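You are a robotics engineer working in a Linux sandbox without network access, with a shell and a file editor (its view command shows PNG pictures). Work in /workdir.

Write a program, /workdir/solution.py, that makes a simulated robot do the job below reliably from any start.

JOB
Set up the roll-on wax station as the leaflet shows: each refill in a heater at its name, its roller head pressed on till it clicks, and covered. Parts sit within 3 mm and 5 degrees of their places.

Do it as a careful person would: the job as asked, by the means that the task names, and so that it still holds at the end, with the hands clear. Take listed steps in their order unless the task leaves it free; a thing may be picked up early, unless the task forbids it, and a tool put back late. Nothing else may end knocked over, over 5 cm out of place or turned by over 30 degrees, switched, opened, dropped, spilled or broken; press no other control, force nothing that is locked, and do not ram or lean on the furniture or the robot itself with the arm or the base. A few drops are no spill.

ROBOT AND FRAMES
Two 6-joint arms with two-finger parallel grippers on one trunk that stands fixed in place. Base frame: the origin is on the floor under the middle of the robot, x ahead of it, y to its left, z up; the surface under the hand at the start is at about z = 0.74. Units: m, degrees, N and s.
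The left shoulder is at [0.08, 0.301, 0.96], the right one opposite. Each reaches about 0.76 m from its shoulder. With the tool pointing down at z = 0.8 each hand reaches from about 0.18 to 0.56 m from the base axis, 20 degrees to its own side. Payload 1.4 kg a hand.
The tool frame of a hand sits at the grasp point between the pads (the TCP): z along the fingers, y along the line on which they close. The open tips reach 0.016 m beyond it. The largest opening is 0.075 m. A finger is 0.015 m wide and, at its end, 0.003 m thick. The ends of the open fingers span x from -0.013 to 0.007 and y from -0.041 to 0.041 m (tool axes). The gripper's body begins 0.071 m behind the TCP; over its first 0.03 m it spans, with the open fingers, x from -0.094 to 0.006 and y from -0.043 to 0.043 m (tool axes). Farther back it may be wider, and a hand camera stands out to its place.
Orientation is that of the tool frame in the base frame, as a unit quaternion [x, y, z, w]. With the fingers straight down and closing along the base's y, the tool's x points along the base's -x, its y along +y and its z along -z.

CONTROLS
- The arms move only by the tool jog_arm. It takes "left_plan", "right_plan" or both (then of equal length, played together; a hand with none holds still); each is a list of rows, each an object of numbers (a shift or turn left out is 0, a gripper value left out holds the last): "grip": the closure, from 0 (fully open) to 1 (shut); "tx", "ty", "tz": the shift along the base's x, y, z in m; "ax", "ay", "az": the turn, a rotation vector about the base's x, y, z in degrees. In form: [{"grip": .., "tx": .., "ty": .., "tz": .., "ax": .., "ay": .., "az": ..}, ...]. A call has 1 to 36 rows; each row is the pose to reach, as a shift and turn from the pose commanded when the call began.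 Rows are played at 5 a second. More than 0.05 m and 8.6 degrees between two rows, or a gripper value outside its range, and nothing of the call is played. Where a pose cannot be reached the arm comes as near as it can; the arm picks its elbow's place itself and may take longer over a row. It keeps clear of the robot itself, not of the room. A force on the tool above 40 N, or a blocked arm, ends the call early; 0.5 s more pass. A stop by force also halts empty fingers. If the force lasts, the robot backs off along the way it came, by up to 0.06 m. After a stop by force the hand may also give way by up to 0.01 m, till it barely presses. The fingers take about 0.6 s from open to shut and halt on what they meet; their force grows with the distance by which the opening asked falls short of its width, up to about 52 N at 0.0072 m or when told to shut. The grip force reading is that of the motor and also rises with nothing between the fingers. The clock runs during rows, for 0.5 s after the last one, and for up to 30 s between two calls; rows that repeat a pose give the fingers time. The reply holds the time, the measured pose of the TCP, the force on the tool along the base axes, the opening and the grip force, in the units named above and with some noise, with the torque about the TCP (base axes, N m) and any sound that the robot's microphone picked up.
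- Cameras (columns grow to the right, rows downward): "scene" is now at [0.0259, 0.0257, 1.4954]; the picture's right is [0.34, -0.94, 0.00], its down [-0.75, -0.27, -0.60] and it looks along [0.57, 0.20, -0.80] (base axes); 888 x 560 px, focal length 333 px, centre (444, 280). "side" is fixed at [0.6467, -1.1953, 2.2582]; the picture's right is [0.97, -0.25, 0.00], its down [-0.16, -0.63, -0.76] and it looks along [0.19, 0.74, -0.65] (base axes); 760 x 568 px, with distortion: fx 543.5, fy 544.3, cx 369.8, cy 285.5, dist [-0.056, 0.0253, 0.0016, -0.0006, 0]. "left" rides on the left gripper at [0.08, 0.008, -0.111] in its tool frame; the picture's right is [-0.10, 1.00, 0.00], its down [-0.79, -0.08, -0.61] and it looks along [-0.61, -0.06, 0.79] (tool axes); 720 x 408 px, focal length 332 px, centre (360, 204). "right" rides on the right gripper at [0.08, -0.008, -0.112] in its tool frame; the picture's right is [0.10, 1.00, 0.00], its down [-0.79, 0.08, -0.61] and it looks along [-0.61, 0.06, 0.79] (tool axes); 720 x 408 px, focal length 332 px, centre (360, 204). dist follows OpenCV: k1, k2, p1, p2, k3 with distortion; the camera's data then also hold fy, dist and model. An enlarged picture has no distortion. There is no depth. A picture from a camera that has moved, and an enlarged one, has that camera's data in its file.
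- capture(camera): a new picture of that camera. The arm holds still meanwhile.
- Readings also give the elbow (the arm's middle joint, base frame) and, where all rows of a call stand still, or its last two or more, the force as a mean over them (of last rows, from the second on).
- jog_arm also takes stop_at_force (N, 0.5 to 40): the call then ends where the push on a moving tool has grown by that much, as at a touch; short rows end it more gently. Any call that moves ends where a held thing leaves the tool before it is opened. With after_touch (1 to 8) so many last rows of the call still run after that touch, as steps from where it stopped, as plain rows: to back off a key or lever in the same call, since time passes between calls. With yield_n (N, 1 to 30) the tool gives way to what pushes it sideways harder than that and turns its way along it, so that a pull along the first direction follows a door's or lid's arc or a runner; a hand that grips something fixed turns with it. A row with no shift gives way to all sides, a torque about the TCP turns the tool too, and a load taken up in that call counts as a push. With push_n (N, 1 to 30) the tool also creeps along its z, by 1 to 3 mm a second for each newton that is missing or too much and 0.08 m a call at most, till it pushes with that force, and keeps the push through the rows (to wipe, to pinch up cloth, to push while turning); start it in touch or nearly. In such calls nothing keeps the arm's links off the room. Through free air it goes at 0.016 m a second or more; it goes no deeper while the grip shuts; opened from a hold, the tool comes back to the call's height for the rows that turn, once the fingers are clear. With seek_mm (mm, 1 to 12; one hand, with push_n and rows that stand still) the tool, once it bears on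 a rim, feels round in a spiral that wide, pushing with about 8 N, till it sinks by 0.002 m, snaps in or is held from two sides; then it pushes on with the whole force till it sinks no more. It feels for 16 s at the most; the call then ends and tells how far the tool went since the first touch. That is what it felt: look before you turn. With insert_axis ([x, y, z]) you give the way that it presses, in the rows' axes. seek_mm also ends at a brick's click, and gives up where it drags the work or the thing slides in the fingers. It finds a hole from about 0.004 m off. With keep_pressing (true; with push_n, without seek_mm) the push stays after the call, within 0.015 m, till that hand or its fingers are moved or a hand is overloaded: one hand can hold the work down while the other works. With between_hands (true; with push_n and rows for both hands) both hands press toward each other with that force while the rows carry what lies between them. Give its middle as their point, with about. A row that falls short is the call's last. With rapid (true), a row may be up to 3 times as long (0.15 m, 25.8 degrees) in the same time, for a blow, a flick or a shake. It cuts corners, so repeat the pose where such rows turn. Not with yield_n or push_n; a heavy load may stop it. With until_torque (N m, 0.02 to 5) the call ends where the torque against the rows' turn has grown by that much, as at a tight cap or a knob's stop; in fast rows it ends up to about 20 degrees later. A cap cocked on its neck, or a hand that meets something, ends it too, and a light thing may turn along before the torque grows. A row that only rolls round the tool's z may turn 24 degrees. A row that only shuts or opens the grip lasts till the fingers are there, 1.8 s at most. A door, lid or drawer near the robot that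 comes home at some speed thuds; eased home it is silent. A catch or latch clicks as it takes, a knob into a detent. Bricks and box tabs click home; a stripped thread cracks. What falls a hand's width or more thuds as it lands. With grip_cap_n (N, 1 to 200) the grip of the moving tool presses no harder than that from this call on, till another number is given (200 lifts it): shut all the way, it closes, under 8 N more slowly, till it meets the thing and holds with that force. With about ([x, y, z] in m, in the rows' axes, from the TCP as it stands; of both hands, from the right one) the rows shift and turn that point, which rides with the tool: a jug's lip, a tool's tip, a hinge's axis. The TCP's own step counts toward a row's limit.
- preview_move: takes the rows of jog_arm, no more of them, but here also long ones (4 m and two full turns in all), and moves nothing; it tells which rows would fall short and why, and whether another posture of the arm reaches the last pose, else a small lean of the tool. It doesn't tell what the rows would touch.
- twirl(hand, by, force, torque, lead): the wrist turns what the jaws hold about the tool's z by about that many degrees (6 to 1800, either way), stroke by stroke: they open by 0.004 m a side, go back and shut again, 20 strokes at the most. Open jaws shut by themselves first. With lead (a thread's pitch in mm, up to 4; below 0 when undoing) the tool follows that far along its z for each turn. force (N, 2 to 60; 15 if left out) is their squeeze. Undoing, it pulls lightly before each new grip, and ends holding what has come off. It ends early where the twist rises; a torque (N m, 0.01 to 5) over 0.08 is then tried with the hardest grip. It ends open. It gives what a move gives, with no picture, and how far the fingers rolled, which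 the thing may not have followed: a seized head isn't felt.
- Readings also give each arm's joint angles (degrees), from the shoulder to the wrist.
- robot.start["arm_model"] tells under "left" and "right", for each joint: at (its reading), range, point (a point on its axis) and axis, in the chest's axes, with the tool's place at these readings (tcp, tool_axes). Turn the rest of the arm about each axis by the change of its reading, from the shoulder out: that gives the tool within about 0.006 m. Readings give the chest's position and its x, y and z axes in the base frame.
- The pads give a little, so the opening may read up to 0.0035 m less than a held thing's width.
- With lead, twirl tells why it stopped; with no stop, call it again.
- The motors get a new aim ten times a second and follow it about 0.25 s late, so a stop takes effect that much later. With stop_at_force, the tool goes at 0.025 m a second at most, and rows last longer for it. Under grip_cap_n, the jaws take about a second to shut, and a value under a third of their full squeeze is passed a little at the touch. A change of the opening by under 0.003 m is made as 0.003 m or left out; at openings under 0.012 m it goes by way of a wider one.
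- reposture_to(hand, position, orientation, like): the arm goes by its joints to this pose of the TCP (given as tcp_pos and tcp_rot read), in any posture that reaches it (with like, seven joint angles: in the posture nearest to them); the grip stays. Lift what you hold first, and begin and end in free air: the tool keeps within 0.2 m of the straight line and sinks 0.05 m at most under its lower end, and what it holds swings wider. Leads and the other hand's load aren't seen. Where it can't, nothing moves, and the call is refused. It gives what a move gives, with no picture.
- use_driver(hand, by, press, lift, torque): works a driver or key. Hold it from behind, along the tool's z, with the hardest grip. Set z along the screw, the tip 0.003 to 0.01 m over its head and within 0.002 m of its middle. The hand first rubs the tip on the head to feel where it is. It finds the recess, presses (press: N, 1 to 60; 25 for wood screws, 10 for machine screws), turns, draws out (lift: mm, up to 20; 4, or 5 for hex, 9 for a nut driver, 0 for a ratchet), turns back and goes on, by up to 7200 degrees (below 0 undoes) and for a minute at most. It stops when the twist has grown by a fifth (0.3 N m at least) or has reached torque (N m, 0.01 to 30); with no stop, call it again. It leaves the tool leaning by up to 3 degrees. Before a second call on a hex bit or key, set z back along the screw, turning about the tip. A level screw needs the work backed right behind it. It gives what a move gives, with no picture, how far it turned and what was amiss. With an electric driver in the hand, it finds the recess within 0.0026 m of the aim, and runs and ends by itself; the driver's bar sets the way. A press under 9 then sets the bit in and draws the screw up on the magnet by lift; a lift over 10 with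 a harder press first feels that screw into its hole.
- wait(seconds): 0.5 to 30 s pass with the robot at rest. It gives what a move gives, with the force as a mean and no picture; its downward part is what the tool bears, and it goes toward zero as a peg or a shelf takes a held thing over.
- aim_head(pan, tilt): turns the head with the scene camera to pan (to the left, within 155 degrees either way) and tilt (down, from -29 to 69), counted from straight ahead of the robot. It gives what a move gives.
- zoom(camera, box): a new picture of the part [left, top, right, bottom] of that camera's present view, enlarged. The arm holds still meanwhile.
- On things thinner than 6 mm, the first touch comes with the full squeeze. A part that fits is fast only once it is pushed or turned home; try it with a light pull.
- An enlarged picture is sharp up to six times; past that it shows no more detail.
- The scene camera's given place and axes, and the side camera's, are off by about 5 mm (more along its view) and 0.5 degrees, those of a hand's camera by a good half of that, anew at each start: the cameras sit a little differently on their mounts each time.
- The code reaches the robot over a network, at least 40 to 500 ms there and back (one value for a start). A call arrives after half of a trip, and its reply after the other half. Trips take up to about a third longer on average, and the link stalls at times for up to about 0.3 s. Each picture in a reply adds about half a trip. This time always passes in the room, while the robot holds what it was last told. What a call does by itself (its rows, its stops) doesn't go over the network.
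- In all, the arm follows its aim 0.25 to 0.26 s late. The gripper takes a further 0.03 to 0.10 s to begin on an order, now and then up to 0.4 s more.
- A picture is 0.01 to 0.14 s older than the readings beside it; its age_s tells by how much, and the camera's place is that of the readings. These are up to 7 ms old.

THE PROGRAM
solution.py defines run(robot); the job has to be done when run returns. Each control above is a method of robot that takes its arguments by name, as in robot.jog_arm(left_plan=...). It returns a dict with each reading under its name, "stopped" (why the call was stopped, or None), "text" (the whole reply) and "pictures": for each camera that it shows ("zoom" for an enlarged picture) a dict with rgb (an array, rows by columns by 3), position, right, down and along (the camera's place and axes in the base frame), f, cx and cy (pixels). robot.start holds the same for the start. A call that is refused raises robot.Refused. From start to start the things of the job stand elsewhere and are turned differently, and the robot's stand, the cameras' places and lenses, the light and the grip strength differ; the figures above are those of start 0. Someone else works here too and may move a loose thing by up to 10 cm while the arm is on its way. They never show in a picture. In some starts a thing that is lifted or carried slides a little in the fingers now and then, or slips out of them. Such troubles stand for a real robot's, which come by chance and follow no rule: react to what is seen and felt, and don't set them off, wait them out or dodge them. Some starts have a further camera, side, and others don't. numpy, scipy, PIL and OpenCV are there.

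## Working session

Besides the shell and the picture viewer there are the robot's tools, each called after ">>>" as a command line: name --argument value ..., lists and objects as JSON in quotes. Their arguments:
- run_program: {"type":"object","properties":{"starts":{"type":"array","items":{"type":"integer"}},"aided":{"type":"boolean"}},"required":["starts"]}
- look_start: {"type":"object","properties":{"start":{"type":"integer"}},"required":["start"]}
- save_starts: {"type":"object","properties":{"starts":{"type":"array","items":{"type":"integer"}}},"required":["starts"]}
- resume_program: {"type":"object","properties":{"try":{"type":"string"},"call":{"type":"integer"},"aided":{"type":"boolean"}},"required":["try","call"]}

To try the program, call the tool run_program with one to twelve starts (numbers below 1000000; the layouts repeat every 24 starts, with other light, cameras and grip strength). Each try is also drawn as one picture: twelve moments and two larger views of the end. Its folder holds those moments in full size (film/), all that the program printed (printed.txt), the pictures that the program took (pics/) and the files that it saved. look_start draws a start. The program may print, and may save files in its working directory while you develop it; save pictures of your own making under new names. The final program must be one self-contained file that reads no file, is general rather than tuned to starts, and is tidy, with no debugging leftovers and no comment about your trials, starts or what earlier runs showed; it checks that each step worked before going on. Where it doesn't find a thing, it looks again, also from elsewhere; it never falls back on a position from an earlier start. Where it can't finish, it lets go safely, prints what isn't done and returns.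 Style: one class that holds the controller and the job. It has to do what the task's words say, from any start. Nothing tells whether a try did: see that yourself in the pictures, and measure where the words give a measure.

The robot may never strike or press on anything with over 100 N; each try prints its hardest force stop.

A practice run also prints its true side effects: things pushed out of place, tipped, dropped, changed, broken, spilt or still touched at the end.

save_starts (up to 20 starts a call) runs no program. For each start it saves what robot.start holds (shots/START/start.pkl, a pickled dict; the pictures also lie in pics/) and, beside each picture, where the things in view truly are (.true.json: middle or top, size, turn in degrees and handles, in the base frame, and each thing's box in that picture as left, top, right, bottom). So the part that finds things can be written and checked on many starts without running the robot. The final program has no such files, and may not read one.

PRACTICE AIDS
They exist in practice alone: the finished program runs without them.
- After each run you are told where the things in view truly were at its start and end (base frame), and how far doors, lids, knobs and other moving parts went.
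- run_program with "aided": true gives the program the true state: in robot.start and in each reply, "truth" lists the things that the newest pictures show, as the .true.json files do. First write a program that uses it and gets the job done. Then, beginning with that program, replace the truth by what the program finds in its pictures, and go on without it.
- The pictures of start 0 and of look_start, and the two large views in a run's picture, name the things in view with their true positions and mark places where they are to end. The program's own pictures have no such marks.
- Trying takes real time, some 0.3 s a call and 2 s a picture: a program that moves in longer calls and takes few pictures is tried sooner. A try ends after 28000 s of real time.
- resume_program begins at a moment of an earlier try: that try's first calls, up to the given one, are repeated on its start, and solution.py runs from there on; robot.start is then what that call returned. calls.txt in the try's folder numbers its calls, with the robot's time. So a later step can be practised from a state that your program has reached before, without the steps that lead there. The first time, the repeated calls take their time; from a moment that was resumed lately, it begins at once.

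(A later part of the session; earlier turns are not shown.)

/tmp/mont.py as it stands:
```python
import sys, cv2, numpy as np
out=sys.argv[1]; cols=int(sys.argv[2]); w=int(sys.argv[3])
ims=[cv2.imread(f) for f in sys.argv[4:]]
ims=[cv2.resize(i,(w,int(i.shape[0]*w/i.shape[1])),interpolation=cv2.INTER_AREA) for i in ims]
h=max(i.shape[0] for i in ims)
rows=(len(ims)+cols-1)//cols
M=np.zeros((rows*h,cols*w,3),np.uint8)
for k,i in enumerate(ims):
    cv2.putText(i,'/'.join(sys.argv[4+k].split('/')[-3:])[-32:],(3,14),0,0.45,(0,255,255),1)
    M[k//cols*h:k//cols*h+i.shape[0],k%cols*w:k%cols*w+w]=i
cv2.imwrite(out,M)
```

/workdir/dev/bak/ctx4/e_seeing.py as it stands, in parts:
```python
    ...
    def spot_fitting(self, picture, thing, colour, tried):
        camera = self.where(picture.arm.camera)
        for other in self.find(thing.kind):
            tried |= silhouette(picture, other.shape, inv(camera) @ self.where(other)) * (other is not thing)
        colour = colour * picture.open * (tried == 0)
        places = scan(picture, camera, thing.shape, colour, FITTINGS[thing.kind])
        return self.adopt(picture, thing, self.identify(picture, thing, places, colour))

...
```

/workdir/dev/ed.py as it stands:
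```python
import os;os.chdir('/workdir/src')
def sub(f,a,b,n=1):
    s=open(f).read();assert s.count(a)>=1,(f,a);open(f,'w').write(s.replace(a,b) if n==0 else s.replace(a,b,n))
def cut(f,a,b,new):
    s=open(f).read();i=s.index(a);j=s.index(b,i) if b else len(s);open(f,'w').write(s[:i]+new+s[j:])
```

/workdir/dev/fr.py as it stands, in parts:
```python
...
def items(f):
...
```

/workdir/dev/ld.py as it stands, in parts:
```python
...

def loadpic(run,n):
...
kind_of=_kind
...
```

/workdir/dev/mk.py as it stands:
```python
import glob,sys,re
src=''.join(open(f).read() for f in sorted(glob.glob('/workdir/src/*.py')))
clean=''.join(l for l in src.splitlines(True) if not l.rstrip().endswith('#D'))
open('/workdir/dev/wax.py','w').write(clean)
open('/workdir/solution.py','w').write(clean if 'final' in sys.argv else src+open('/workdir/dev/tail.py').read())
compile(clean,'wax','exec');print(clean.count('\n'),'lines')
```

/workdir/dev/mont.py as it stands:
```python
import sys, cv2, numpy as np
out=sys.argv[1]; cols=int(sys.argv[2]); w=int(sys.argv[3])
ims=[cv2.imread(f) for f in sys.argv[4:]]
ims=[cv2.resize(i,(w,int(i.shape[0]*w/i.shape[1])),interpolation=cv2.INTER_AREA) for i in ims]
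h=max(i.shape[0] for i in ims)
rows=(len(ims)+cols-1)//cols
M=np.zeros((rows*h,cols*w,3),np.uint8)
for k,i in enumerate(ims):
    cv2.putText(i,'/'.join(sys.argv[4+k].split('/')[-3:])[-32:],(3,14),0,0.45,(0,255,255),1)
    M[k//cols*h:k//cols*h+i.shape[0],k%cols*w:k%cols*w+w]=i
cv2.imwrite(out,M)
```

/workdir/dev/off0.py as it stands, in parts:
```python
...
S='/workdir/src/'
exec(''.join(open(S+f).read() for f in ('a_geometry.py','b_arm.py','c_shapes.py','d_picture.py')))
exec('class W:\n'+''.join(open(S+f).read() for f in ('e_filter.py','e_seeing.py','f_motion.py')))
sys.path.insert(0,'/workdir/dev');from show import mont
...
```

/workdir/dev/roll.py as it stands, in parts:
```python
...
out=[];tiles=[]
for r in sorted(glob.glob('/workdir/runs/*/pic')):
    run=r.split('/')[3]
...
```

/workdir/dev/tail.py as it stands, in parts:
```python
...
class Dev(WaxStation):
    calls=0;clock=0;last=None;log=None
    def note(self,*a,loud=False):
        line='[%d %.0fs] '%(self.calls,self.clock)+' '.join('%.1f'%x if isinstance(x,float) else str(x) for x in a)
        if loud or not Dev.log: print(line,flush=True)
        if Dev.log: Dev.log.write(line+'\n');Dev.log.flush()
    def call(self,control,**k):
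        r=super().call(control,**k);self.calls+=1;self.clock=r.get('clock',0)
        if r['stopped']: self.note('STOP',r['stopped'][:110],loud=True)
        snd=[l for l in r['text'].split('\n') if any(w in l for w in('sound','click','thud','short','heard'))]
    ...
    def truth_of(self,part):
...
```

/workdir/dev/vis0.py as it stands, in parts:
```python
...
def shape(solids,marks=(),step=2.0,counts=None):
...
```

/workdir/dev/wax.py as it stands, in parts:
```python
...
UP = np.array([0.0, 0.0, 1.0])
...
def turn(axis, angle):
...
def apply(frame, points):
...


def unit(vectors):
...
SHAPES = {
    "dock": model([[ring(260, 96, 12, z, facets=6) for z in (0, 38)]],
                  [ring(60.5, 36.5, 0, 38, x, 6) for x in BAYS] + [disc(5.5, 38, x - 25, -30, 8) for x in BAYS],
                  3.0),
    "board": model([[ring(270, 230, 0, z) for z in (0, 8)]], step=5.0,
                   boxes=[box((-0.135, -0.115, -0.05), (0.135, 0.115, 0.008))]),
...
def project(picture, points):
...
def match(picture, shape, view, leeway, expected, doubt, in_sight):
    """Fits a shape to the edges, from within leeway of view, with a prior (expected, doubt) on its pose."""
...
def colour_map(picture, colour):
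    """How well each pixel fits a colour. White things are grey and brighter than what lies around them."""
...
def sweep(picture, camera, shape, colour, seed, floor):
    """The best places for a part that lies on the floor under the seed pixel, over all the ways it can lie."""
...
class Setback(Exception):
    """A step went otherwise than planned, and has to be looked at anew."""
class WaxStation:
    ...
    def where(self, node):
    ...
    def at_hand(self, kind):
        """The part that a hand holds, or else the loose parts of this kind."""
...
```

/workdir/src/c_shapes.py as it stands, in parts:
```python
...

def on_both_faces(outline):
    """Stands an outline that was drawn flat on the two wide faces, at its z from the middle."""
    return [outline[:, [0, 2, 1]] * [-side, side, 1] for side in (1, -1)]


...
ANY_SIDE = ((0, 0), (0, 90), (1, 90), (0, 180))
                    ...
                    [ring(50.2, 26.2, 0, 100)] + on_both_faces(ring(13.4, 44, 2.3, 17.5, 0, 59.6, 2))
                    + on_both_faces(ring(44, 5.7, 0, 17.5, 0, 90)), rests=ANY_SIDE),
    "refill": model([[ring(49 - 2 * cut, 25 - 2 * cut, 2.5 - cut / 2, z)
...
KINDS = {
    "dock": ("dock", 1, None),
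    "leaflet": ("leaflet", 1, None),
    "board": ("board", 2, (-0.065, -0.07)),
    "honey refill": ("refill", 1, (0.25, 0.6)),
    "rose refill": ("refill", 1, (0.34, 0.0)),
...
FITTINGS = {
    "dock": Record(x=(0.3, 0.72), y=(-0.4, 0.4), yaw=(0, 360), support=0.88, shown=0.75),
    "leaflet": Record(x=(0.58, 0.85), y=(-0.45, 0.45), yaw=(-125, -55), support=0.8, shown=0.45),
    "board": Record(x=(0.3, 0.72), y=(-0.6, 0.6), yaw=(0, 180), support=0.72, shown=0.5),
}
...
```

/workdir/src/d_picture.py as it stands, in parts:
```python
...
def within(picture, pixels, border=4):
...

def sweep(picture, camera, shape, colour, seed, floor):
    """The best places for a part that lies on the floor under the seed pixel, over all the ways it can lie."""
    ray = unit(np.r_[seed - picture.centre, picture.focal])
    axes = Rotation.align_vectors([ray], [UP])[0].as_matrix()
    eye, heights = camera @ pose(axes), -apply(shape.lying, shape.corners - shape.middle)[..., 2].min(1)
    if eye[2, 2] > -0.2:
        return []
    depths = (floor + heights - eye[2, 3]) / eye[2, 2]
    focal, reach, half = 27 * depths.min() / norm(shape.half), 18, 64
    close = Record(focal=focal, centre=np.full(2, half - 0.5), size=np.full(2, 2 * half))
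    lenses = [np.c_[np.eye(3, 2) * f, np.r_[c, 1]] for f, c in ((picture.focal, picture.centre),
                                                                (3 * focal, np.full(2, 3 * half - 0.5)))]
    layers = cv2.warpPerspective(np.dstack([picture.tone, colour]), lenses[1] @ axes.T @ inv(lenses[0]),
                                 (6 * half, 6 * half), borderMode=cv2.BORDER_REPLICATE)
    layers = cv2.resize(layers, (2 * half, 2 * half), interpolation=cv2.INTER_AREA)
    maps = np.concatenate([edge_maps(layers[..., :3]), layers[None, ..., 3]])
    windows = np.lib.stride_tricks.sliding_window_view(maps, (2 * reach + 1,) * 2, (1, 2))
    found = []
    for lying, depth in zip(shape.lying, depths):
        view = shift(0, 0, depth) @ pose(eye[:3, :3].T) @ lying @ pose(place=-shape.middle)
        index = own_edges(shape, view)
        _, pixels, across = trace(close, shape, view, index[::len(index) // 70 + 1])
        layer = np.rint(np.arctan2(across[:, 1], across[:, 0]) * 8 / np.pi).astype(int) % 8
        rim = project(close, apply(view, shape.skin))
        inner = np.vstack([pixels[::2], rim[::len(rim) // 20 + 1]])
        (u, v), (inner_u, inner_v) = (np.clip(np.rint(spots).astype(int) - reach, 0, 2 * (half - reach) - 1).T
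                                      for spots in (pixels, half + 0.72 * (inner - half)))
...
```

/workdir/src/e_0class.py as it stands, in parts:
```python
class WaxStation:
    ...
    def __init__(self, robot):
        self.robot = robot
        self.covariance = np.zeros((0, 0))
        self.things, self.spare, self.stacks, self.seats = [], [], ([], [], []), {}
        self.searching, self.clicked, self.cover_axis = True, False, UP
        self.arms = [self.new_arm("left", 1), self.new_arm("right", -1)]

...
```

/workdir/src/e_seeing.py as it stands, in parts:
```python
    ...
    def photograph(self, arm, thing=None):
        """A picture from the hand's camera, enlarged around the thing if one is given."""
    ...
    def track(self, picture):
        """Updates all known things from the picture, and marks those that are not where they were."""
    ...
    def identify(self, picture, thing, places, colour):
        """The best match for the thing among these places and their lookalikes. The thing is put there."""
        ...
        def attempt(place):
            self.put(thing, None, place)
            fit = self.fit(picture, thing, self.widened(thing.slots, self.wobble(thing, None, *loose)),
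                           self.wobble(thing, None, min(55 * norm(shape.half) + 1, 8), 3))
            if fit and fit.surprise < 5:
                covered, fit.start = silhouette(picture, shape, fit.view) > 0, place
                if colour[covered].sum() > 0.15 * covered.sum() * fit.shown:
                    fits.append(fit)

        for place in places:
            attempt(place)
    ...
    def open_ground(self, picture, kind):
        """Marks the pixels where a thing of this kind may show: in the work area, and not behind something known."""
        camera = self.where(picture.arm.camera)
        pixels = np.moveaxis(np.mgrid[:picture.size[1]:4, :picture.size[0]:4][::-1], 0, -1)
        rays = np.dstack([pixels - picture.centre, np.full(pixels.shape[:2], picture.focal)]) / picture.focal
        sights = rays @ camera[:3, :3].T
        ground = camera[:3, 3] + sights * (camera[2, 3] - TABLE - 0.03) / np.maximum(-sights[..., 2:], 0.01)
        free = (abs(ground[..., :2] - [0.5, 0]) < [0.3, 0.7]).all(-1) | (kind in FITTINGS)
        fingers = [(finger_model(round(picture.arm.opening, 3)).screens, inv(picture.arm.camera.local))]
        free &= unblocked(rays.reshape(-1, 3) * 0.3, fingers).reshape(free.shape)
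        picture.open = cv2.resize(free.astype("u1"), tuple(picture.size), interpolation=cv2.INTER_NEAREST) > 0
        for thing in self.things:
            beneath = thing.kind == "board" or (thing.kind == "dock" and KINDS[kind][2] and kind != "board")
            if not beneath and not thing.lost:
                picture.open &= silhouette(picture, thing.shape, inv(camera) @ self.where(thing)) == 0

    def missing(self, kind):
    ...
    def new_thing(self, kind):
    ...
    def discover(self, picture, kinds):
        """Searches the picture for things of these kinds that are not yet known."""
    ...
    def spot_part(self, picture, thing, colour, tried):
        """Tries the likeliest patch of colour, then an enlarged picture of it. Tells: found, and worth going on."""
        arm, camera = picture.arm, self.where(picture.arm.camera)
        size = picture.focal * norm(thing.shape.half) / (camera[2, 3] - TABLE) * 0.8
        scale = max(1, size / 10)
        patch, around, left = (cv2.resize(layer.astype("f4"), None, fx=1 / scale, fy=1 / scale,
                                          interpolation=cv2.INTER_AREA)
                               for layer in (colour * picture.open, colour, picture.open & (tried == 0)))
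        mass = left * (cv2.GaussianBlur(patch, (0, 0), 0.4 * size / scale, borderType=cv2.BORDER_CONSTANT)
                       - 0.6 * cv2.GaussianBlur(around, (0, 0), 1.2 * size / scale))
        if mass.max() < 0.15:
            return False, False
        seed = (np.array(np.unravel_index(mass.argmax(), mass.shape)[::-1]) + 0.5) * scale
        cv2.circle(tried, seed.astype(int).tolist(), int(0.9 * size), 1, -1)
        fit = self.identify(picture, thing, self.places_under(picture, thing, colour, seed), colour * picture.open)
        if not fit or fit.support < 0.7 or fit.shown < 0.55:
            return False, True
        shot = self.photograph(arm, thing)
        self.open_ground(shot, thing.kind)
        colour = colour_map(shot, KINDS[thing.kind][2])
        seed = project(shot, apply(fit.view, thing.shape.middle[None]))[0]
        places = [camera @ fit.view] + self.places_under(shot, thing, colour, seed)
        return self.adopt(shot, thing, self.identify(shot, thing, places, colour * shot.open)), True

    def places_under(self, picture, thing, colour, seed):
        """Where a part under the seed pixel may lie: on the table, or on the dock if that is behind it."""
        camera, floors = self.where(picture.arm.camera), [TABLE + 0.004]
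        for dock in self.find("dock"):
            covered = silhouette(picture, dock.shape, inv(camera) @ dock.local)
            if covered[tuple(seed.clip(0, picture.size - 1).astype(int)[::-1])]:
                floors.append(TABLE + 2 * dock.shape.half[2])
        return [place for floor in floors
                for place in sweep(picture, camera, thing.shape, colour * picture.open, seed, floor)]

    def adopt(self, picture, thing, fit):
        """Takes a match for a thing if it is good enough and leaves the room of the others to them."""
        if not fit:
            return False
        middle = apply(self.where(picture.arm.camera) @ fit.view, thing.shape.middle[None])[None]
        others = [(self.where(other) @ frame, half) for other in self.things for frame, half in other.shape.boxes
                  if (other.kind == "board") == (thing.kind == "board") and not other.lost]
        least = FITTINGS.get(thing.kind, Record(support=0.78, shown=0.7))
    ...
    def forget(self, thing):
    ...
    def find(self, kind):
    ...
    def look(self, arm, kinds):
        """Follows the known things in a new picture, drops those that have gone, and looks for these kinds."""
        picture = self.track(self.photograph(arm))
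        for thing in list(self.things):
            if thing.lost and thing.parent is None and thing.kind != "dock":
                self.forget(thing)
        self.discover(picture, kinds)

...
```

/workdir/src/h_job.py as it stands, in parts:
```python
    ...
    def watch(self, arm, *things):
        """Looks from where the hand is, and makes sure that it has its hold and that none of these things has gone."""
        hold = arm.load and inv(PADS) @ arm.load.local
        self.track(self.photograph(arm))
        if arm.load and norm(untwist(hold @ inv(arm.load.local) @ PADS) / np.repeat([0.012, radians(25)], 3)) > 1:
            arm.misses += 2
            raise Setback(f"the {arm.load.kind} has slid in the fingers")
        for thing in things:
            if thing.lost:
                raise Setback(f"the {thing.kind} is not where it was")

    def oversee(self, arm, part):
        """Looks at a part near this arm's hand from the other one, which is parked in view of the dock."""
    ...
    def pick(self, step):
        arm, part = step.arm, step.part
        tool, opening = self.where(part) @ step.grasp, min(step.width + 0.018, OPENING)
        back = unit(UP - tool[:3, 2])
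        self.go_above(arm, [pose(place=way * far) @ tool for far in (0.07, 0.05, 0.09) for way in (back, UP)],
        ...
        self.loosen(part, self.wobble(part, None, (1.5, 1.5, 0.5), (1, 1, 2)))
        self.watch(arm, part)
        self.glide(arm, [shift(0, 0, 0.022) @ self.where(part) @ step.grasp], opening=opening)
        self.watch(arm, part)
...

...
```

```bash
cd /workdir; export OMP_NUM_THREADS=1; python3 - <<'E'
exec(open('dev/ed.py').read())
cut('e_seeing.py','''        shot = self.photograph(arm, thing)
''','    def places_under','''        shot = self.photograph(arm, thing)
        return self.adopt(shot, thing, self.recognise(shot, thing, camera @ fit.view)), True

    def recognise(self, picture, thing, place):
        """The best match for a part that lies about at this place, in whatever way."""
        self.open_ground(picture, thing.kind)
        colour = colour_map(picture, KINDS[thing.kind][2]) * picture.open
        seed = project(picture, apply(inv(self.where(picture.arm.camera)) @ place, thing.shape.middle[None]))[0]
        return self.identify(picture, thing, [place] + self.places_under(picture, thing, colour, seed), colour)

    def reconsider(self, picture, part):
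        """Makes sure that a loose part does not fit the picture clearly better when it is taken to lie otherwise."""
        fit, rival = self.fit(picture, part), self.new_thing(part.kind)
        part.lost = True
        better = fit and self.recognise(picture, rival, part.local)
        self.note("reconsider", part.kind, fit and better and "%.2f/%.2f m%.0f > %.2f/%.2f m%.0f c%.2f dz%.2f" % (fit.support, fit.shown, fit.merit, better.support, better.shown, better.merit, better.contrast, fit.view[:3, 2] @ better.view[:3, 2]))  #D
        if (better and better.support > fit.support + 0.06 and better.merit > fit.merit
                and self.adopt(picture, rival, better)):
            self.forget(part)
            raise Setback(f"the {part.kind} lies otherwise than it seemed")
        part.lost = False
        self.spare.append(rival)

''')
sub('e_seeing.py','''        fit = self.identify(picture, thing, self.places_under(picture, thing, colour, seed), colour * picture.open)
''','''        colour = colour * picture.open
        fit = self.identify(picture, thing, self.places_under(picture, thing, colour, seed), colour)
''')
sub('e_seeing.py','''        return [place for floor in floors
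                for place in sweep(picture, camera, thing.shape, colour * picture.open, seed, floor)]
''','''        return [place for floor in floors for place in sweep(picture, camera, thing.shape, colour, seed, floor)]
''')
sub('h_job.py','''        self.track(self.photograph(arm))
        if arm.load and''','''        picture = self.track(self.photograph(arm))
        if arm.load and''')
sub('h_job.py','''is not where it was")
''','''is not where it was")
        return picture
''')
sub('h_job.py','''        self.watch(arm, part)
''','''        self.reconsider(self.watch(arm, part), part)
''')
sub('c_shapes.py','''0, 90)), rests=ANY_SIDE),''','''0, 90)), rests=ANY_SIDE, rolls=[180]),''')
E
python3 dev/mk.py; cat > dev/recon.py <<'E'
exec(open('/workdir/dev/ld.py').read())
import re,os
N=0;T=time.time()
for r in sorted(sum([glob.glob(f'/workdir/runs/{g}/pic') for g in sys.argv[1:]],[])):
    run=r.split('/')[3];pics=sorted(int(x[:4]) for x in os.listdir(r))
    for l in open(f'/workdir/runs/{run}/log.txt'):
        m=re.match(r'\[(\d+) \d+s\] plan (.*?) \[(.*?)\]',l)
        if not m: continue
        n=[x for x in pics if int(m[1])<x<int(m[1])+7]
        if not n: continue
        try: d,p=loadpic(run,n[0])
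        except Exception: continue
        if p.arm.load: continue
        at=np.array(m[3].split(),float)/100;parts=d.at_hand(m[2])
        if not parts: continue
        part=min(parts,key=lambda t:norm(t.local[:3,3]-at));notes=[];d.note=lambda *a,**k:notes.append(a)
        d.track(p)
        if part.lost: continue
        N+=1;tr=d.truth_of(part);up=part.local[2,2]
        try: d.reconsider(p,part);res=''
        except Setback: res='CHANGED up %.2f -> %.2f'%(up,d.things[-1].local[2,2])
        s=notes[0][2]
        if res or not s or float(s[:4])<.76 or abs(up-np.cos(radians(float(tr.split('t')[-1] or 0))))>.3: print(run[2:],n[0],m[2],s,res,'up%.1f'%up,tr[-9:])
print(N,time.time()-T)
E
(python3 dev/recon.py '028*' '029_start[13]*' > /tmp/h1.txt &  python3 dev/recon.py '029_start2*' '030*' > /tmp/h2.txt; wait); cat /tmp/h1.txt /tmp/h2.txt | cut -c1-170
```

```text
1876 lines
8_start8 108 sleeve 0.77/0.42 m28 > 0.84/0.71 m75 c0.47 dz-1.00 CHANGED up -1.00 -> 1.00 up-1.0  y-143 t0
8_start9 71 sleeve None  up1.0 ] y-94 t0
93 63.37536907196045
0_start50 636 cover 0.91/1.00 m52 > 0.98/1.00 m61 c0.65 dz0.99 CHANGED up 0.99 -> 1.00 up1.0 ] y-84 t0
0_start50 662 cover 0.93/1.00 m50 > 0.93/1.00 m50 c0.61 dz1.00  up1.0 ] y4 t180
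0_start50 680 cover 0.98/1.00 m61 > 0.98/1.00 m61 c0.64 dz1.00  up1.0  y-2 t180
0_start50 773 cover 0.98/1.00 m55 > 0.98/1.00 m55 c0.56 dz1.00  up1.0 -148 t180
0_start50 862 cover 0.97/1.00 m60 > 0.97/1.00 m60 c0.55 dz1.00  up1.0  y88 t166
0_start50 963 cover 0.99/1.00 m50 > 0.99/1.00 m50 c0.65 dz1.00  up1.0 y118 t180
0_start51 274 wide head 0.74/1.00 m46 > 0.80/1.00 m70 c0.42 dz0.41 CHANGED up -0.84 -> -0.79 up-0.8 -100 t143
0_start57 276 wide head 0.92/1.00 m90 > 0.82/1.00 m90 c0.31 dz-0.97  up-1.0 ] y179 t0
143 92.21953797340393
```

```bash
cd /workdir/runs/030_start56; grep -v "      pic" log.txt | awk -F'[][ ]' '/^\[/{n=$2} n>=113' | grep "SETBACK\|plan\|adopt? sleeve.* 0\.\(7[3-9]\|[89].\) .... c" | cut -c1-120 | head -40; python3 ../../dev/mont.py /tmp/m.png 3 480 ov/0393.jpg ov/0510.jpg ov/0556.jpg ov/0394.jpg ov/0511.jpg ov/0557.jpg
```

```text
[126 224s] SETBACK the sleeve does not sit in its place
[149 287s] adopt? sleeve [ 56. -65.  77.] 0.74 0.46 c0.26 up0.0
[159 317s] adopt? sleeve [ 26. -42.  81.] 0.73 0.74 c0.29 up-1.0
[167 334s] adopt? sleeve [ 57. -64.  79.] 0.73 0.46 c0.36 up-1.0
[203 439s] plan sleeve [48. 28. 75.] up 1.0 left FINAL cost 1.0 w35 tilt pick 35 put 35
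[232 482s] plan sleeve [35. 36. 75.] up 1.0 left FINAL cost 0.5 w35 tilt pick 23 put 15
[270 537s] SETBACK the sleeve does not sit in its place
[293 589s] adopt? sleeve [ 65. -21.  79.] 0.82 0.63 c0.39 up-1.0
[311 630s] adopt? sleeve [ 26. -39.  78.] 0.75 0.76 c0.28 up0.1
[384 834s] adopt? sleeve [ 58. -63.  79.] 0.73 0.47 c0.38 up-1.0
[394 864s] adopt? sleeve [47. 69. 74.] 0.78 0.73 c0.39 up0.0
[419 931s] SETBACK no sleeve is to be found
[432 955s] SETBACK the sleeve does not sit in its place
[489 1098s] adopt? sleeve [59. 67. 75.] 0.76 0.93 c0.40 up0.0
[511 1161s] adopt? sleeve [60. -3. 78.] 0.78 0.95 c0.42 up0.4
[524 1197s] adopt? sleeve [ 55. -62.  78.] 0.77 0.69 c0.30 up0.0
[557 1293s] adopt? sleeve [59. 57. 78.] 0.83 1.00 c0.43 up-0.3
[557 1293s] plan sleeve [58. 53. 80.] up -0.3 left stage [35.  1. 76.] cost 4.5 w59 tilt pick 39 put 55
[560 1308s] SETBACK the sleeve is not where it was
[586 1373s] adopt? sleeve [ 25. -26.  78.] 0.73 0.53 c0.13 up0.0
[587 1373s] adopt? sleeve [ 26. -23.  77.] 0.76 0.59 c0.35 up0.0
[631 1495s] SETBACK the sleeve does not sit in its place
[706 1702s] adopt? sleeve [60. -3. 78.] 0.75 0.95 c0.38 up0.4
[777 1902s] SETBACK no sleeve is to be found
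[790 1927s] SETBACK the sleeve does not sit in its place
[850 2091s] adopt? sleeve [47. 68. 75.] 0.78 0.35 c0.45 up0.0
[885 2190s] adopt? sleeve [37. 43. 79.] 0.76 0.84 c0.59 up-0.9
[901 2238s] adopt? sleeve [ 57. -64.  79.] 0.73 0.46 c0.37 up-1.0
[936 2333s] SETBACK no sleeve is to be found
```

View /tmp/m.png

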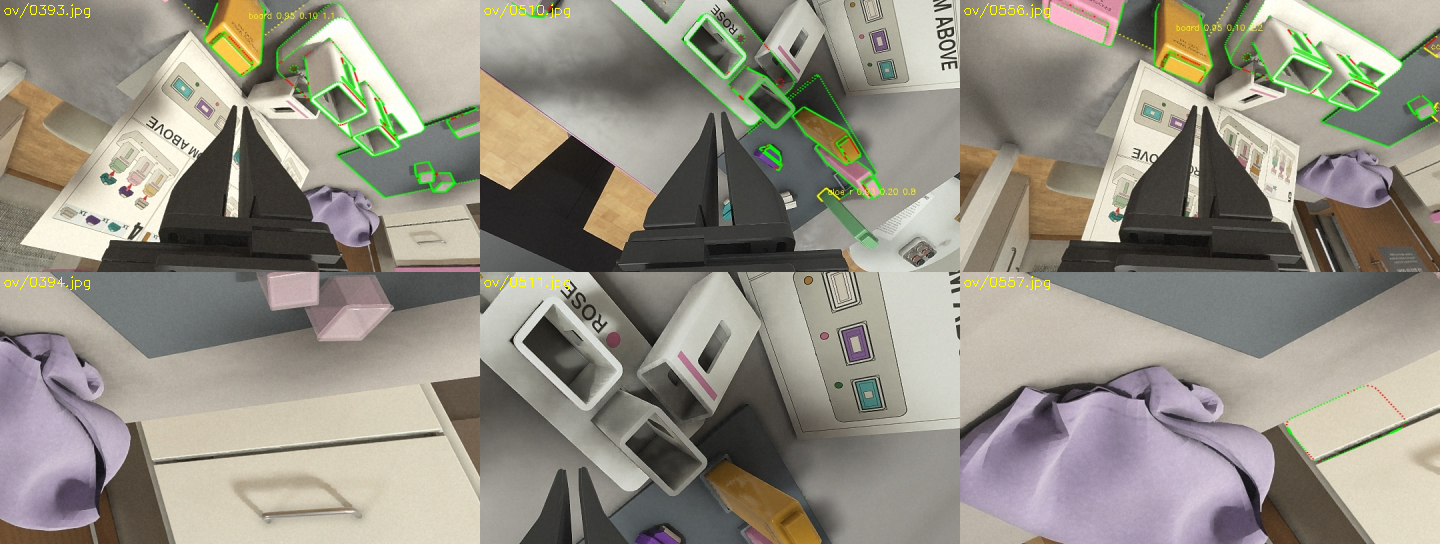

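```bash
cd /workdir; export OMP_NUM_THREADS=1; python3 - <<'E'
exec(open('dev/ed.py').read())
sub('d_picture.py','''def sweep(picture, camera, shape, colour, seed, floor):
    """The best places for a part that lies on the floor under the seed pixel, over all the ways it can lie."""
''','''def sweep(picture, camera, shape, colour, seed, floor, ways):
    """The best places for a part that lies on the floor under the seed pixel, turned in one of these ways."""
''')
sub('d_picture.py','-apply(shape.lying, shape.corners','-apply(ways, shape.corners')
sub('d_picture.py','zip(shape.lying, depths)','zip(ways, depths)')
sub('e_seeing.py','''        return [place for floor in floors for place in sweep(picture, camera, thing.shape, colour, seed, floor)]
''','''        ways = np.concatenate([thing.shape.lying] + [LEANING] * self.thorough)
        return [place for floor in floors for place in sweep(picture, camera, thing.shape, colour, seed, floor, ways)]
''')
sub('c_shapes.py','''SHEET = ''','''LEANING = np.array([turn(2, radians(yaw)) @ turn(0, radians(lean)) @ turn(2, radians(roll))
                    for yaw in range(0, 360, 8) for lean in range(20, 170, 20) for roll in range(0, 180, 30)])
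SHEET = ''')
sub('e_seeing.py','''        free = (abs(ground[..., :2] - [0.5, 0]) < [0.3, 0.7]).all(-1) | (kind in FITTINGS)
''','''        steep = unit(sights)[..., 2] < -0.45
        free = steep & (abs(ground[..., :2] - [0.5, 0]) < [0.3, 0.7]).all(-1) | (kind in FITTINGS)
''')
sub('e_seeing.py','''                    fits.append(fit)

        for place''','''                    fit.merit *= 1 - 0.5 * leaning(shape, self.where(picture.arm.camera) @ fit.view) ** 2
                    fits.append(fit)

        for place''')
sub('c_shapes.py','''def on_both_faces''','''def leaning(shape, place):
    """The angle by which a thing at this place leans out of the nearest way to lie."""
    rests, up = shape.lying[:, 2, :3], place[2, :3]
    return np.arccos(min((abs(rests[:, :2]) @ abs(up[:2]) + rests[:, 2] * up[2]).max(), 1))


def on_both_faces''')
sub('e_0class.py','self.searching, self.clicked, self.cover_axis = True, False, UP','self.searching, self.thorough, self.clicked, self.cover_axis = True, False, False, UP')
sub('../dev/tail.py','calls=0;clock=0;','thorough=False;calls=0;clock=0;')
E
python3 dev/mk.py; cat > /tmp/a.py <<'E'
exec(open('/workdir/dev/ld.py').read())
import os
run='030_start56';tiles=[]
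for n in sorted(int(x[:4]) for x in os.listdir(f'runs/{run}/pic')):
    if not 126<n<330: continue
    d,p=loadpic(run,n)
    if p.focal>400 or p.arm.load or not d.missing('sleeve'): continue
    d.track(p);cam=d.where(p.arm.camera);u=project(p,apply(inv(cam),np.array([[.6,-.03,.78]])))[0]
    if not within(p,u,30): continue
    d.thorough=True;col=colour_map(p,None);tried=np.zeros(p.size[::-1],'u1');o=[];t0=time.time()
    d.photograph=lambda *a:p
    idf=d.identify
    def ident(*a):
        f=idf(*a)
        if f: o.append('%s %.2f/%.2f c%.2f t%.0f'%(np.round(apply(cam@f.view,a[1].shape.middle[None])[0]*100).astype(int),f.support,f.shown,f.contrast,np.degrees(np.arccos((cam@f.view)[2,2]))))
        return None
    d.identify=ident;d.discover(p,['sleeve']);print(n,'%.0fs'%(time.time()-t0),o,[(t['tilt']) for t in d.extra['truth'] if 'sleeve' in t['name'] and t['tilt']>20],flush=True)
E
timeout 550 python3 /tmp/a.py
```

```text
1887 lines
132 9s ['[30 -3 78] 0.43/0.49 c0.28 t82', '[30 -6 78] 0.51/0.49 c0.30 t82', '[31 -7 80] 0.53/0.43 c0.30 t155', '[31  0 80] 0.54/1.00 c0.29 t112', '[31 -1 80] 0.48/0.80 c0.26 t63', '[31 -8 80] 0.29/0.33 c0.14 t24', '[32 -6 80] 0.11/0.62 c0.04 t19', '[31 -9 78] 0.42/0.31 c0.23 t101'] [58]
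136 9s ['[ 40 -24  81] 0.90/0.69 c0.39 t151', '[ 62 -12  80] 0.75/1.00 c0.27 t159', '[46 -9 80] 0.55/0.86 c0.35 t18', '[ 62 -12  80] 0.75/1.00 c0.30 t159', '[ 40 -19  81] 0.47/0.89 c0.23 t43', '[ 62 -10  81] 0.49/1.00 c0.09 t23', '[ 64 -21  80] 0.69/0.39 c0.29 t3', '[62 -4 80] 0.71/0.75 c0.15 t19'] [58]
139 1s ['[39 18 80] 0.57/0.28 c0.35 t45'] [58]
141 4s ['[56 21 81] 0.50/1.00 c0.23 t21', '[56 20 80] 0.49/1.00 c0.20 t21', '[56 11 80] 0.51/0.71 c0.22 t35'] [58]
145 9s ['[29 -9 80] 0.29/1.00 c0.09 t28', '[29 -2 81] 0.52/1.00 c0.28 t40', '[ 29 -11  81] 0.38/1.00 c0.18 t37', '[29 -2 80] 0.30/1.00 c0.11 t17', '[ 29 -12  81] 0.32/0.98 c0.13 t39', '[41  4 79] 0.31/1.00 c0.05 t61', '[41  6 79] 0.46/1.00 c0.24 t121', '[ 29 -11  80] 0.28/1.00 c0.09 t21'] [58]
148 4s ['[56 35 80] 0.64/0.95 c0.35 t121', '[55 36 81] 0.60/1.00 c0.36 t117', '[50 47 80] 0.87/0.52 c0.54 t42', '[33 31 78] 0.57/0.31 c0.23 t22'] [58]
152 9s ['[ 75 -22  80] 0.75/1.00 c0.43 t139', '[ 48 -41  81] 0.66/1.00 c0.25 t163', '[ 72 -22  81] 0.69/0.99 c0.38 t123', '[ 49 -41  79] 0.36/1.00 c0.13 t47', '[ 47 -41  80] 0.66/1.00 c0.28 t162', '[ 34 -23  80] 0.62/0.35 c0.41 t60', '[ 39 -32  80] 0.59/1.00 c0.35 t61', '[ 67 -22  81] 0.65/1.00 c0.32 t142'] [58]
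155 8s ['[33 25 79] 0.31/1.00 c0.18 t43', '[31 41 80] 0.57/0.27 c0.47 t122', '[32 25 79] 0.33/1.00 c0.18 t44', '[74 25 82] 0.72/0.90 c0.40 t147', '[38 43 80] 0.86/0.70 c0.58 t148', '[35 42 81] 0.73/0.61 c0.57 t134', '[32 23 79] 0.36/1.00 c0.24 t55', '[59 21 80] 0.17/0.51 c0.07 t40'] [58]
158 8s ['[ 63 -62  79] 0.62/0.50 c0.42 t136', '[ 65 -62  80] 0.67/0.19 c0.50 t41', '[ 44 -59  79] 0.71/0.26 c0.52 t68', '[ 28 -10  80] 0.32/1.00 c0.16 t35', '[ 25 -43  79] 0.68/0.66 c0.24 t35', '[ 24 -40  78] 0.62/0.37 c0.18 t81', '[ 58 -68  80] 0.59/0.10 c0.39 t24', '[ 41 -15  79] 0.31/0.63 c0.18 t117'] [58]
163 3s ['[56 41 81] 0.57/0.93 c0.29 t43', '[29 26 81] 0.57/0.96 c0.29 t44', '[25 44 80] 0.78/0.31 c0.30 t118'] [58]
170 9s ['[39 52 80] 0.08/0.89 c0.02 t39', '[60 44 78] 0.58/0.68 c0.32 t94', '[31 49 80] 0.00/0.07 c0.00 t40', '[39 52 80] 0.30/1.00 c0.14 t38', '[38 33 80] 0.69/1.00 c0.38 t123', '[27 44 80] 0.21/0.21 c0.09 t44', '[35 48 80] 0.31/0.68 c0.15 t34', '[41 51 79] 0.21/1.00 c0.05 t46'] [58]
173 9s ['[35 -8 80] 0.37/1.00 c0.27 t66', '[34 -1 79] 0.35/0.82 c0.27 t59', '[ 40 -13  80] 0.38/1.00 c0.27 t55', '[ 45 -12  80] 0.60/1.00 c0.46 t142', '[ 39 -19  79] 0.51/0.52 c0.36 t84', '[34 -4 79] 0.66/1.00 c0.52 t123', '[ 60 -16  81] 0.56/0.92 c0.22 t39', '[ 40 -18  79] 0.33/0.82 c0.22 t66'] [58]
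176 4s ['[39 13 79] 0.59/1.00 c0.25 t49', '[38 13 79] 0.59/1.00 c0.20 t52', '[38 13 80] 0.70/1.00 c0.37 t127', '[31 34 77] 0.33/0.40 c0.03 t93'] [58]
181 9s ['[ 57 -30  80] 0.64/0.93 c0.38 t56', '[27 -7 80] 0.28/1.00 c0.14 t42', '[27 -8 79] 0.31/1.00 c0.12 t16', '[27 -5 80] 0.31/1.00 c0.14 t23', '[27 -5 80] 0.30/1.00 c0.13 t16', '[27 -8 81] 0.30/1.00 c0.11 t37', '[ 32 -31  80] 0.88/0.65 c0.22 t148', '[ 34 -28  79] 0.85/0.70 c0.42 t99'] [58]
184 2s ['[54 36 81] 0.70/0.93 c0.41 t115', '[29 30 79] 0.45/0.15 c0.22 t18'] [58]
187 7s ['[ 64 -62  81] 0.56/0.52 c0.23 t153', '[ 68 -66  78] 0.45/0.31 c0.12 t102', '[ 66 -64  79] 0.52/0.45 c0.21 t107', '[ 67 -64  78] 0.49/0.34 c0.12 t110', '[ 65 -61  80] 0.34/0.50 c0.14 t61', '[ 78 -66  80] 0.76/0.42 c0.48 t116', '[ 70 -69  80] 0.37/0.12 c0.16 t30'] [58]
190 9s ['[29 41 80] 0.73/0.36 c0.58 t163', '[38 32 82] 0.84/1.00 c0.58 t150', '[32 23 79] 0.44/1.00 c0.31 t108', '[33 41 79] 0.66/0.36 c0.47 t60', '[73 24 81] 0.55/0.91 c0.24 t28', '[38 42 81] 0.77/0.75 c0.52 t149', '[33 23 80] 0.34/1.00 c0.22 t40', '[61 21 81] 0.34/0.84 c0.13 t29'] [58]
194 8s ['[ 42 -59  80] 0.42/1.00 c0.14 t37', '[ 57 -58  79] 0.49/1.00 c0.28 t59', '[ 53 -61  80] 0.49/1.00 c0.11 t122', '[ 43 -57  80] 0.78/1.00 c0.47 t133', '[ 33 -62  79] 0.72/0.83 c0.40 t138', '[ 55 -64  79] 0.60/1.00 c0.17 t122', '[ 42 -59  80] 0.56/1.00 c0.33 t42'] [58]
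197 3s ['[61 60 80] 0.74/1.00 c0.50 t114', '[35 59 80] 0.52/0.66 c0.40 t61', '[36 59 80] 0.52/0.68 c0.41 t61'] [58]
200 9s ['[ 63 -57  80] 0.56/1.00 c0.35 t41', '[ 48 -67  80] 0.65/0.69 c0.42 t156', '[ 47 -56  80] 0.27/0.79 c0.16 t27', '[ 52 -65  79] 0.36/1.00 c0.16 t18', '[ 25 -54  78] 0.78/0.25 c0.26 t70', '[ 48 -56  80] 0.38/0.71 c0.28 t158', '[ 65 -57  81] 0.57/1.00 c0.33 t41', '[ 63 -70  79] 0.58/1.00 c0.32 t121'] [58]
203 9s ['[37 52 80] 0.07/0.71 c0.01 t40', '[60 44 81] 0.56/0.37 c0.26 t34', '[30 50 80] 0.25/0.12 c0.10 t35', '[38 30 80] 0.62/0.77 c0.47 t152', '[41 56 80] 0.33/0.66 c0.11 t61', '[28 44 79] 0.35/0.24 c0.17 t64', '[41 52 80] 0.13/1.00 c0.04 t42', '[42 56 80] 0.43/0.70 c0.19 t58'] [58]
280 6s ['[59 32 80] 0.56/1.00 c0.20 t123', '[57 33 81] 0.47/0.94 c0.24 t46', '[56  9 82] 0.84/0.64 c0.39 t132', '[57 34 81] 0.69/0.84 c0.47 t69', '[58 34 81] 0.42/1.00 c0.17 t55'] [58]
283 2s ['[33 43 80] 0.59/0.43 c0.23 t138', '[40 47 80] 0.96/0.39 c0.77 t162'] [58]
286 3s ['[42 16 78] 0.57/1.00 c0.14 t47', '[33 32 78] 0.75/0.19 c0.45 t102', '[41 16 78] 0.46/0.94 c0.15 t62'] [58]
288 3s ['[60 45 78] 0.42/0.16 c0.16 t89', '[61 28 80] 0.65/0.68 c0.31 t135', '[73 26 82] 0.74/1.00 c0.37 t136'] [58]
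292 9s ['[ 46 -10  81] 0.45/1.00 c0.30 t17', '[ 38 -25  80] 0.76/0.27 c0.42 t133', '[62 -6 79] 0.65/0.79 c0.20 t19', '[46 -9 81] 0.35/0.89 c0.21 t12', '[61 -5 80] 0.88/0.81 c0.54 t158', '[ 62 -11  81] 0.62/1.00 c0.18 t22', '[46 -9 79] 0.57/0.79 c0.33 t19', '[ 64 -21  80] 0.73/0.30 c0.40 t1'] [58]
296 5s ['[64 61 79] 0.67/1.00 c0.46 t107', '[58 45 79] 0.68/0.80 c0.28 t105', '[33 32 80] 0.45/1.00 c0.16 t38', '[31 30 78] 0.37/1.00 c0.16 t96'] [58]
300 9s ['[ 28 -11  80] 0.28/1.00 c0.08 t16', '[29 -5 80] 0.30/1.00 c0.12 t139', '[ 29 -10  79] 0.37/0.98 c0.15 t59', '[28  3 79] 0.29/1.00 c0.09 t39', '[29 -5 80] 0.31/1.00 c0.12 t137', '[ 29 -10  80] 0.37/0.99 c0.15 t59', '[ 28 -10  81] 0.37/1.00 c0.18 t49', '[39  9 79] 0.35/1.00 c0.16 t59'] [58]
304 9s ['[60 43 81] 0.59/0.42 c0.30 t146', '[33 53 80] 0.00/0.16 c0.00 t40', '[42 56 80] 0.38/0.63 c0.18 t59', '[31 52 80] 0.10/0.19 c0.02 t42', '[32 35 79] 0.71/1.00 c0.48 t123', '[60 46 81] 0.51/0.67 c0.23 t16', '[29 45 79] 0.15/0.34 c0.03 t57', '[44 23 79] 0.66/0.47 c0.48 t121'] [58]
307 9s ['[ 71 -23  82] 0.69/1.00 c0.38 t66', '[ 50 -41  81] 0.49/0.93 c0.15 t6', '[ 71 -22  82] 0.59/1.00 c0.32 t66', '[ 49 -41  79] 0.38/1.00 c0.14 t35', '[ 34 -22  80] 0.64/0.36 c0.42 t59', '[ 50 -41  81] 0.61/1.00 c0.21 t163', '[ 34 -28  80] 0.73/1.00 c0.40 t130', '[ 68 -21  81] 0.74/1.00 c0.37 t103'] [58]
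309 9s ['[ 56 -69  79] 0.70/0.07 c0.49 t104', '[ 69 -63  80] 0.50/0.17 c0.35 t22', '[ 60 -61  78] 0.32/0.78 c0.14 t88', '[ 25 -40  77] 0.77/0.70 c0.26 t91', '[ 43 -61  80] 0.78/0.31 c0.48 t36', '[ 22 -39  80] 0.65/0.95 c0.22 t27', '[28 -9 80] 0.31/1.00 c0.15 t38', '[ 54 -65  80] 0.88/0.39 c0.62 t135'] [58]
316 11s ['[46 16 78] 0.66/1.00 c0.34 t80', '[60 -1 81] 0.81/1.00 c0.42 t160', '[43 14 80] 0.63/0.81 c0.39 t148', '[32 26 79] 0.31/1.00 c0.15 t62', '[59 -1 80] 0.78/1.00 c0.41 t171', '[31 28 79] 0.30/1.00 c0.16 t60', '[51 16 79] 0.68/1.00 c0.41 t92', '[ 64 -20  81] 0.79/0.10 c0.42 t18'] [58]
318 5s ['[44 18 76] 0.53/0.93 c0.31 t97', '[56 32 80] 0.69/1.00 c0.43 t120', '[27  4 80] 0.49/0.43 c0.35 t42', '[31 27 80] 0.49/0.45 c0.26 t37'] [58]
322 9s ['[37 37 79] 0.54/1.00 c0.42 t84', '[32 37 79] 0.40/0.75 c0.14 t41', '[37 36 79] 0.42/1.00 c0.32 t76', '[37 37 79] 0.54/1.00 c0.42 t85', '[33 23 79] 0.45/1.00 c0.33 t108', '[74 23 79] 0.52/0.92 c0.21 t23', '[39 34 81] 0.34/1.00 c0.21 t42', '[37 36 78] 0.43/1.00 c0.33 t100'] [58]
325 6s ['[ 63 -22  79] 0.55/0.68 c0.28 t151', '[59 -3 78] 0.93/0.86 c0.35 t57', '[ 63 -24  78] 0.38/0.66 c0.16 t74', '[62 21 79] 0.63/1.00 c0.40 t113', '[40 10 79] 0.60/0.30 c0.23 t82'] [58]
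329 2s ['[50 57 81] 0.31/1.00 c0.13 t34', '[62 57 79] 0.60/1.00 c0.31 t120'] [58]
```

```bash
cd /workdir; export OMP_NUM_THREADS=1; cat > /tmp/b.py <<'E'
exec(open('/workdir/dev/ld.py').read())
tiles=[]
for n in (132,136,173,292,316,510):
    d,p=loadpic('030_start56',n);d.track(p);d.open_ground(p,'sleeve');col=colour_map(p,None)
    u=project(p,apply(inv(d.where(p.arm.camera)),np.array([[.595,-.03,.78]])))[0]
    a=p.data['rgb'].copy();b=np.dstack([col*255*p.open,col*255*p.open,np.maximum(col*255,~p.open*80)]).astype('u1')
    for x in (a,b): cv2.circle(x,u.astype(int).tolist(),50,(255,0,0))
    tiles.append(np.vstack([cv2.resize(x,(480,272),interpolation=cv2.INTER_AREA) for x in (a,b)]))
cv2.imwrite('/tmp/m.png',np.vstack([np.hstack(tiles[i:i+3]) for i in (0,3)])[...,::-1])
E
python3 /tmp/b.py
```

```text
(no output)
```

View /tmp/m.png

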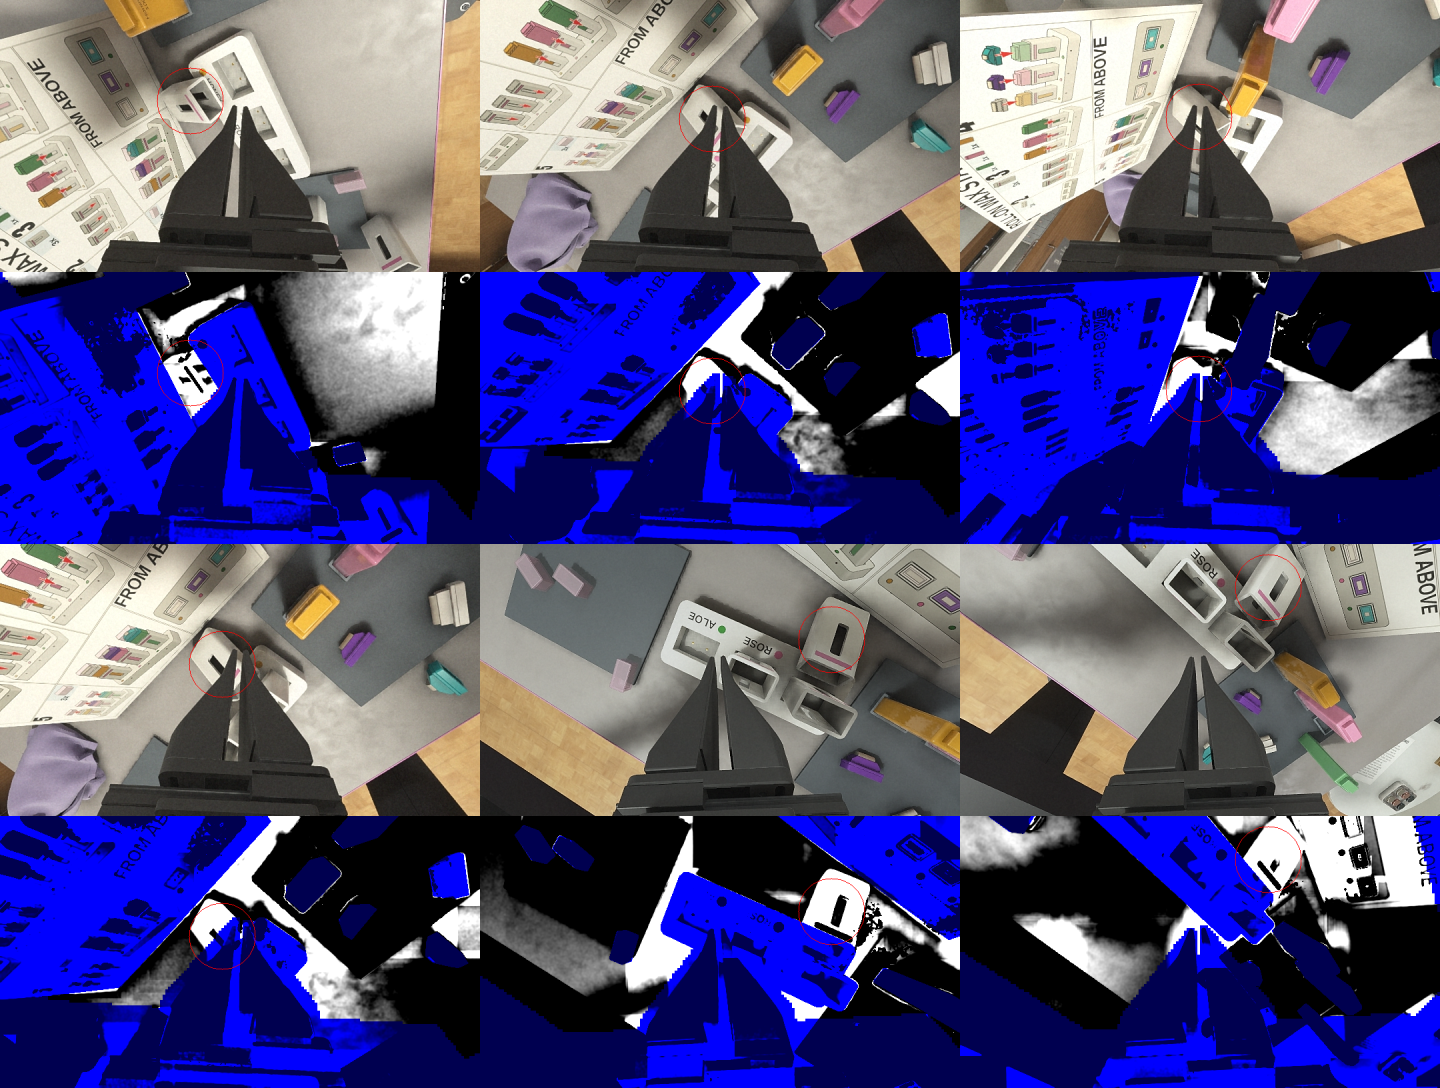

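```bash
cd /workdir; export OMP_NUM_THREADS=1; cat > dev/det.py <<'E'
# usage: det.py MODE KIND[,KIND] THOROUGH   MODE: survey | lean
exec(open('/workdir/dev/ld.py').read())
import os,collections,multiprocessing as mp
mode,kinds,thorough=sys.argv[1],sys.argv[2].replace('_',' ').split(','),int(sys.argv[3])
jobs=[]
for r in sorted(glob.glob('/workdir/runs/*/pic')):
    run=r.split('/')[3];ns=sorted(int(x[:4]) for x in os.listdir(r))
    if mode=='survey' and run[:3] in('028','030'): jobs+=[(run,n) for n in ns if 6<n<46]
    if mode=='lean' and run=='030_start56': jobs+=[(run,n) for n in ns if 126<n<560]
def job(a):
    try: d,p=loadpic(*a)
    except Exception: return []
    if abs(p.focal-p.arm.lens.focal)>1 or p.arm.load or p.arm.opening>.01 or not d.find('dock'): return []
    d.note=lambda *a,**k:0;d.track(p);cam=d.where(p.arm.camera);d.photograph=lambda *a:p;d.thorough=bool(thorough);out=[]
    for kind in kinds:
        for t in d.find(kind):
            if not t.parent: d.forget(t)
        T=[t for t in d.extra['truth'] if kind_of(t['name'])==kind and t['centre'][2]<.803+.01*('refill' in kind)]
        V=[]
        for t in T:
            c=apply(inv(cam),np.array([t['centre']])+.005);u=project(p,c)[0];r=p.focal*norm(SHAPES[KINDS[kind][0]].half)/c[0,2]*.6
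            if within(p,u,r) and not (abs(u[0]-360)<r+(u[1]-165)*.7 and u[1]>165-r) and u[1]<300 and unit(t['centre']-cam[:3,3])[2]<-.5: V.append(t)
        if mode=='lean' and not V and a[1]%3: continue
        n=len(d.things);t0=time.time();d.discover(p,[kind]);out.append((kind,'secs',time.time()-t0));out.append((kind,'visible',len(V)))
        for th in d.things[n:]:
            c=apply(th.local,th.shape.middle[None])[0];tilt=np.degrees(np.arccos(th.local[2,2]));f=[f for t,f in p.fits if t is th][-1]
            m=[t for t in T if norm(c-t['centre'])<.035]
            r='false' if not m else 'ok' if abs(tilt-m[0]['tilt'])<14 else 'wrong'
            out.append((kind,r,1))
            if r!='ok': print(r,a,kind,np.round(c*100),'t%.0f'%tilt,m and m[0]['tilt'],'%.2f/%.2f m%.0f'%(f.support,f.shown,f.merit))
            else: out.append((kind,'merit',[round(f.merit)]))
    return out
C=collections.defaultdict(dict)
for o in mp.Pool(2).map(job,jobs,4):
    for k,r,v in o: C[k][r]=C[k][r]+v if r in C[k] else v
for k,c in C.items(): c['merit']=sorted(c.get('merit',[]))[:6];c['secs']=round(c['secs']);print(k,c)
E
time python3 dev/det.py survey sleeve,wide_head,cover,rose_refill,narrow_head 0;  time python3 dev/det.py lean sleeve 1
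```

```text
sleeve {'secs': 269, 'visible': 100, 'ok': 101, 'merit': [50, 75, 76, 79, 80, 81], 'false': 2}
wide head {'secs': 453, 'visible': 20, 'false': 7, 'ok': 11, 'merit': [95, 104, 108, 110, 113, 114], 'wrong': 3}
cover {'secs': 112, 'visible': 118, 'ok': 92, 'merit': [27, 37, 38, 39, 41, 42], 'wrong': 5, 'false': 1}
rose refill {'secs': 21, 'visible': 15, 'ok': 14, 'merit': [61, 64, 70, 73, 75, 79]}
narrow head {'secs': 62, 'visible': 25, 'ok': 22, 'merit': [83, 87, 89, 89, 91, 99], 'wrong': 2}
Still running in the background as job /tmp/bash_jobs.1000/eb2f1d687ae4 (pid 5516).
real	7m58.313s
user	15m14.089s
sys	0m21.068s
```

```bash
tail -n +6 /tmp/bash_jobs.1000/eb2f1d687ae4/stdout | cut -c1-150; cd /workdir; sed -i "s/f.shown,f.merit))$/f.shown,f.merit),flush=True)/" dev/det.py
```

```text
false ('030_start56', 170) sleeve [37. 39. 80.] t142 [] 0.83/1.00 m41
false ('030_start56', 190) sleeve [38. 42. 80.] t150 [] 0.83/0.73 m30
false ('030_start56', 155) sleeve [38. 42. 80.] t149 [] 0.88/0.81 m38
false ('030_start56', 354) sleeve [ 41. -24.  81.] t149 [] 0.88/0.78 m37
false ('030_start56', 495) sleeve [ 34. -28.  80.] t95 [] 0.87/0.71 m33
sleeve {'secs': 386, 'visible': 32, 'ok': 16, 'merit': [93, 95, 100, 101, 110, 112], 'false': 5}
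```

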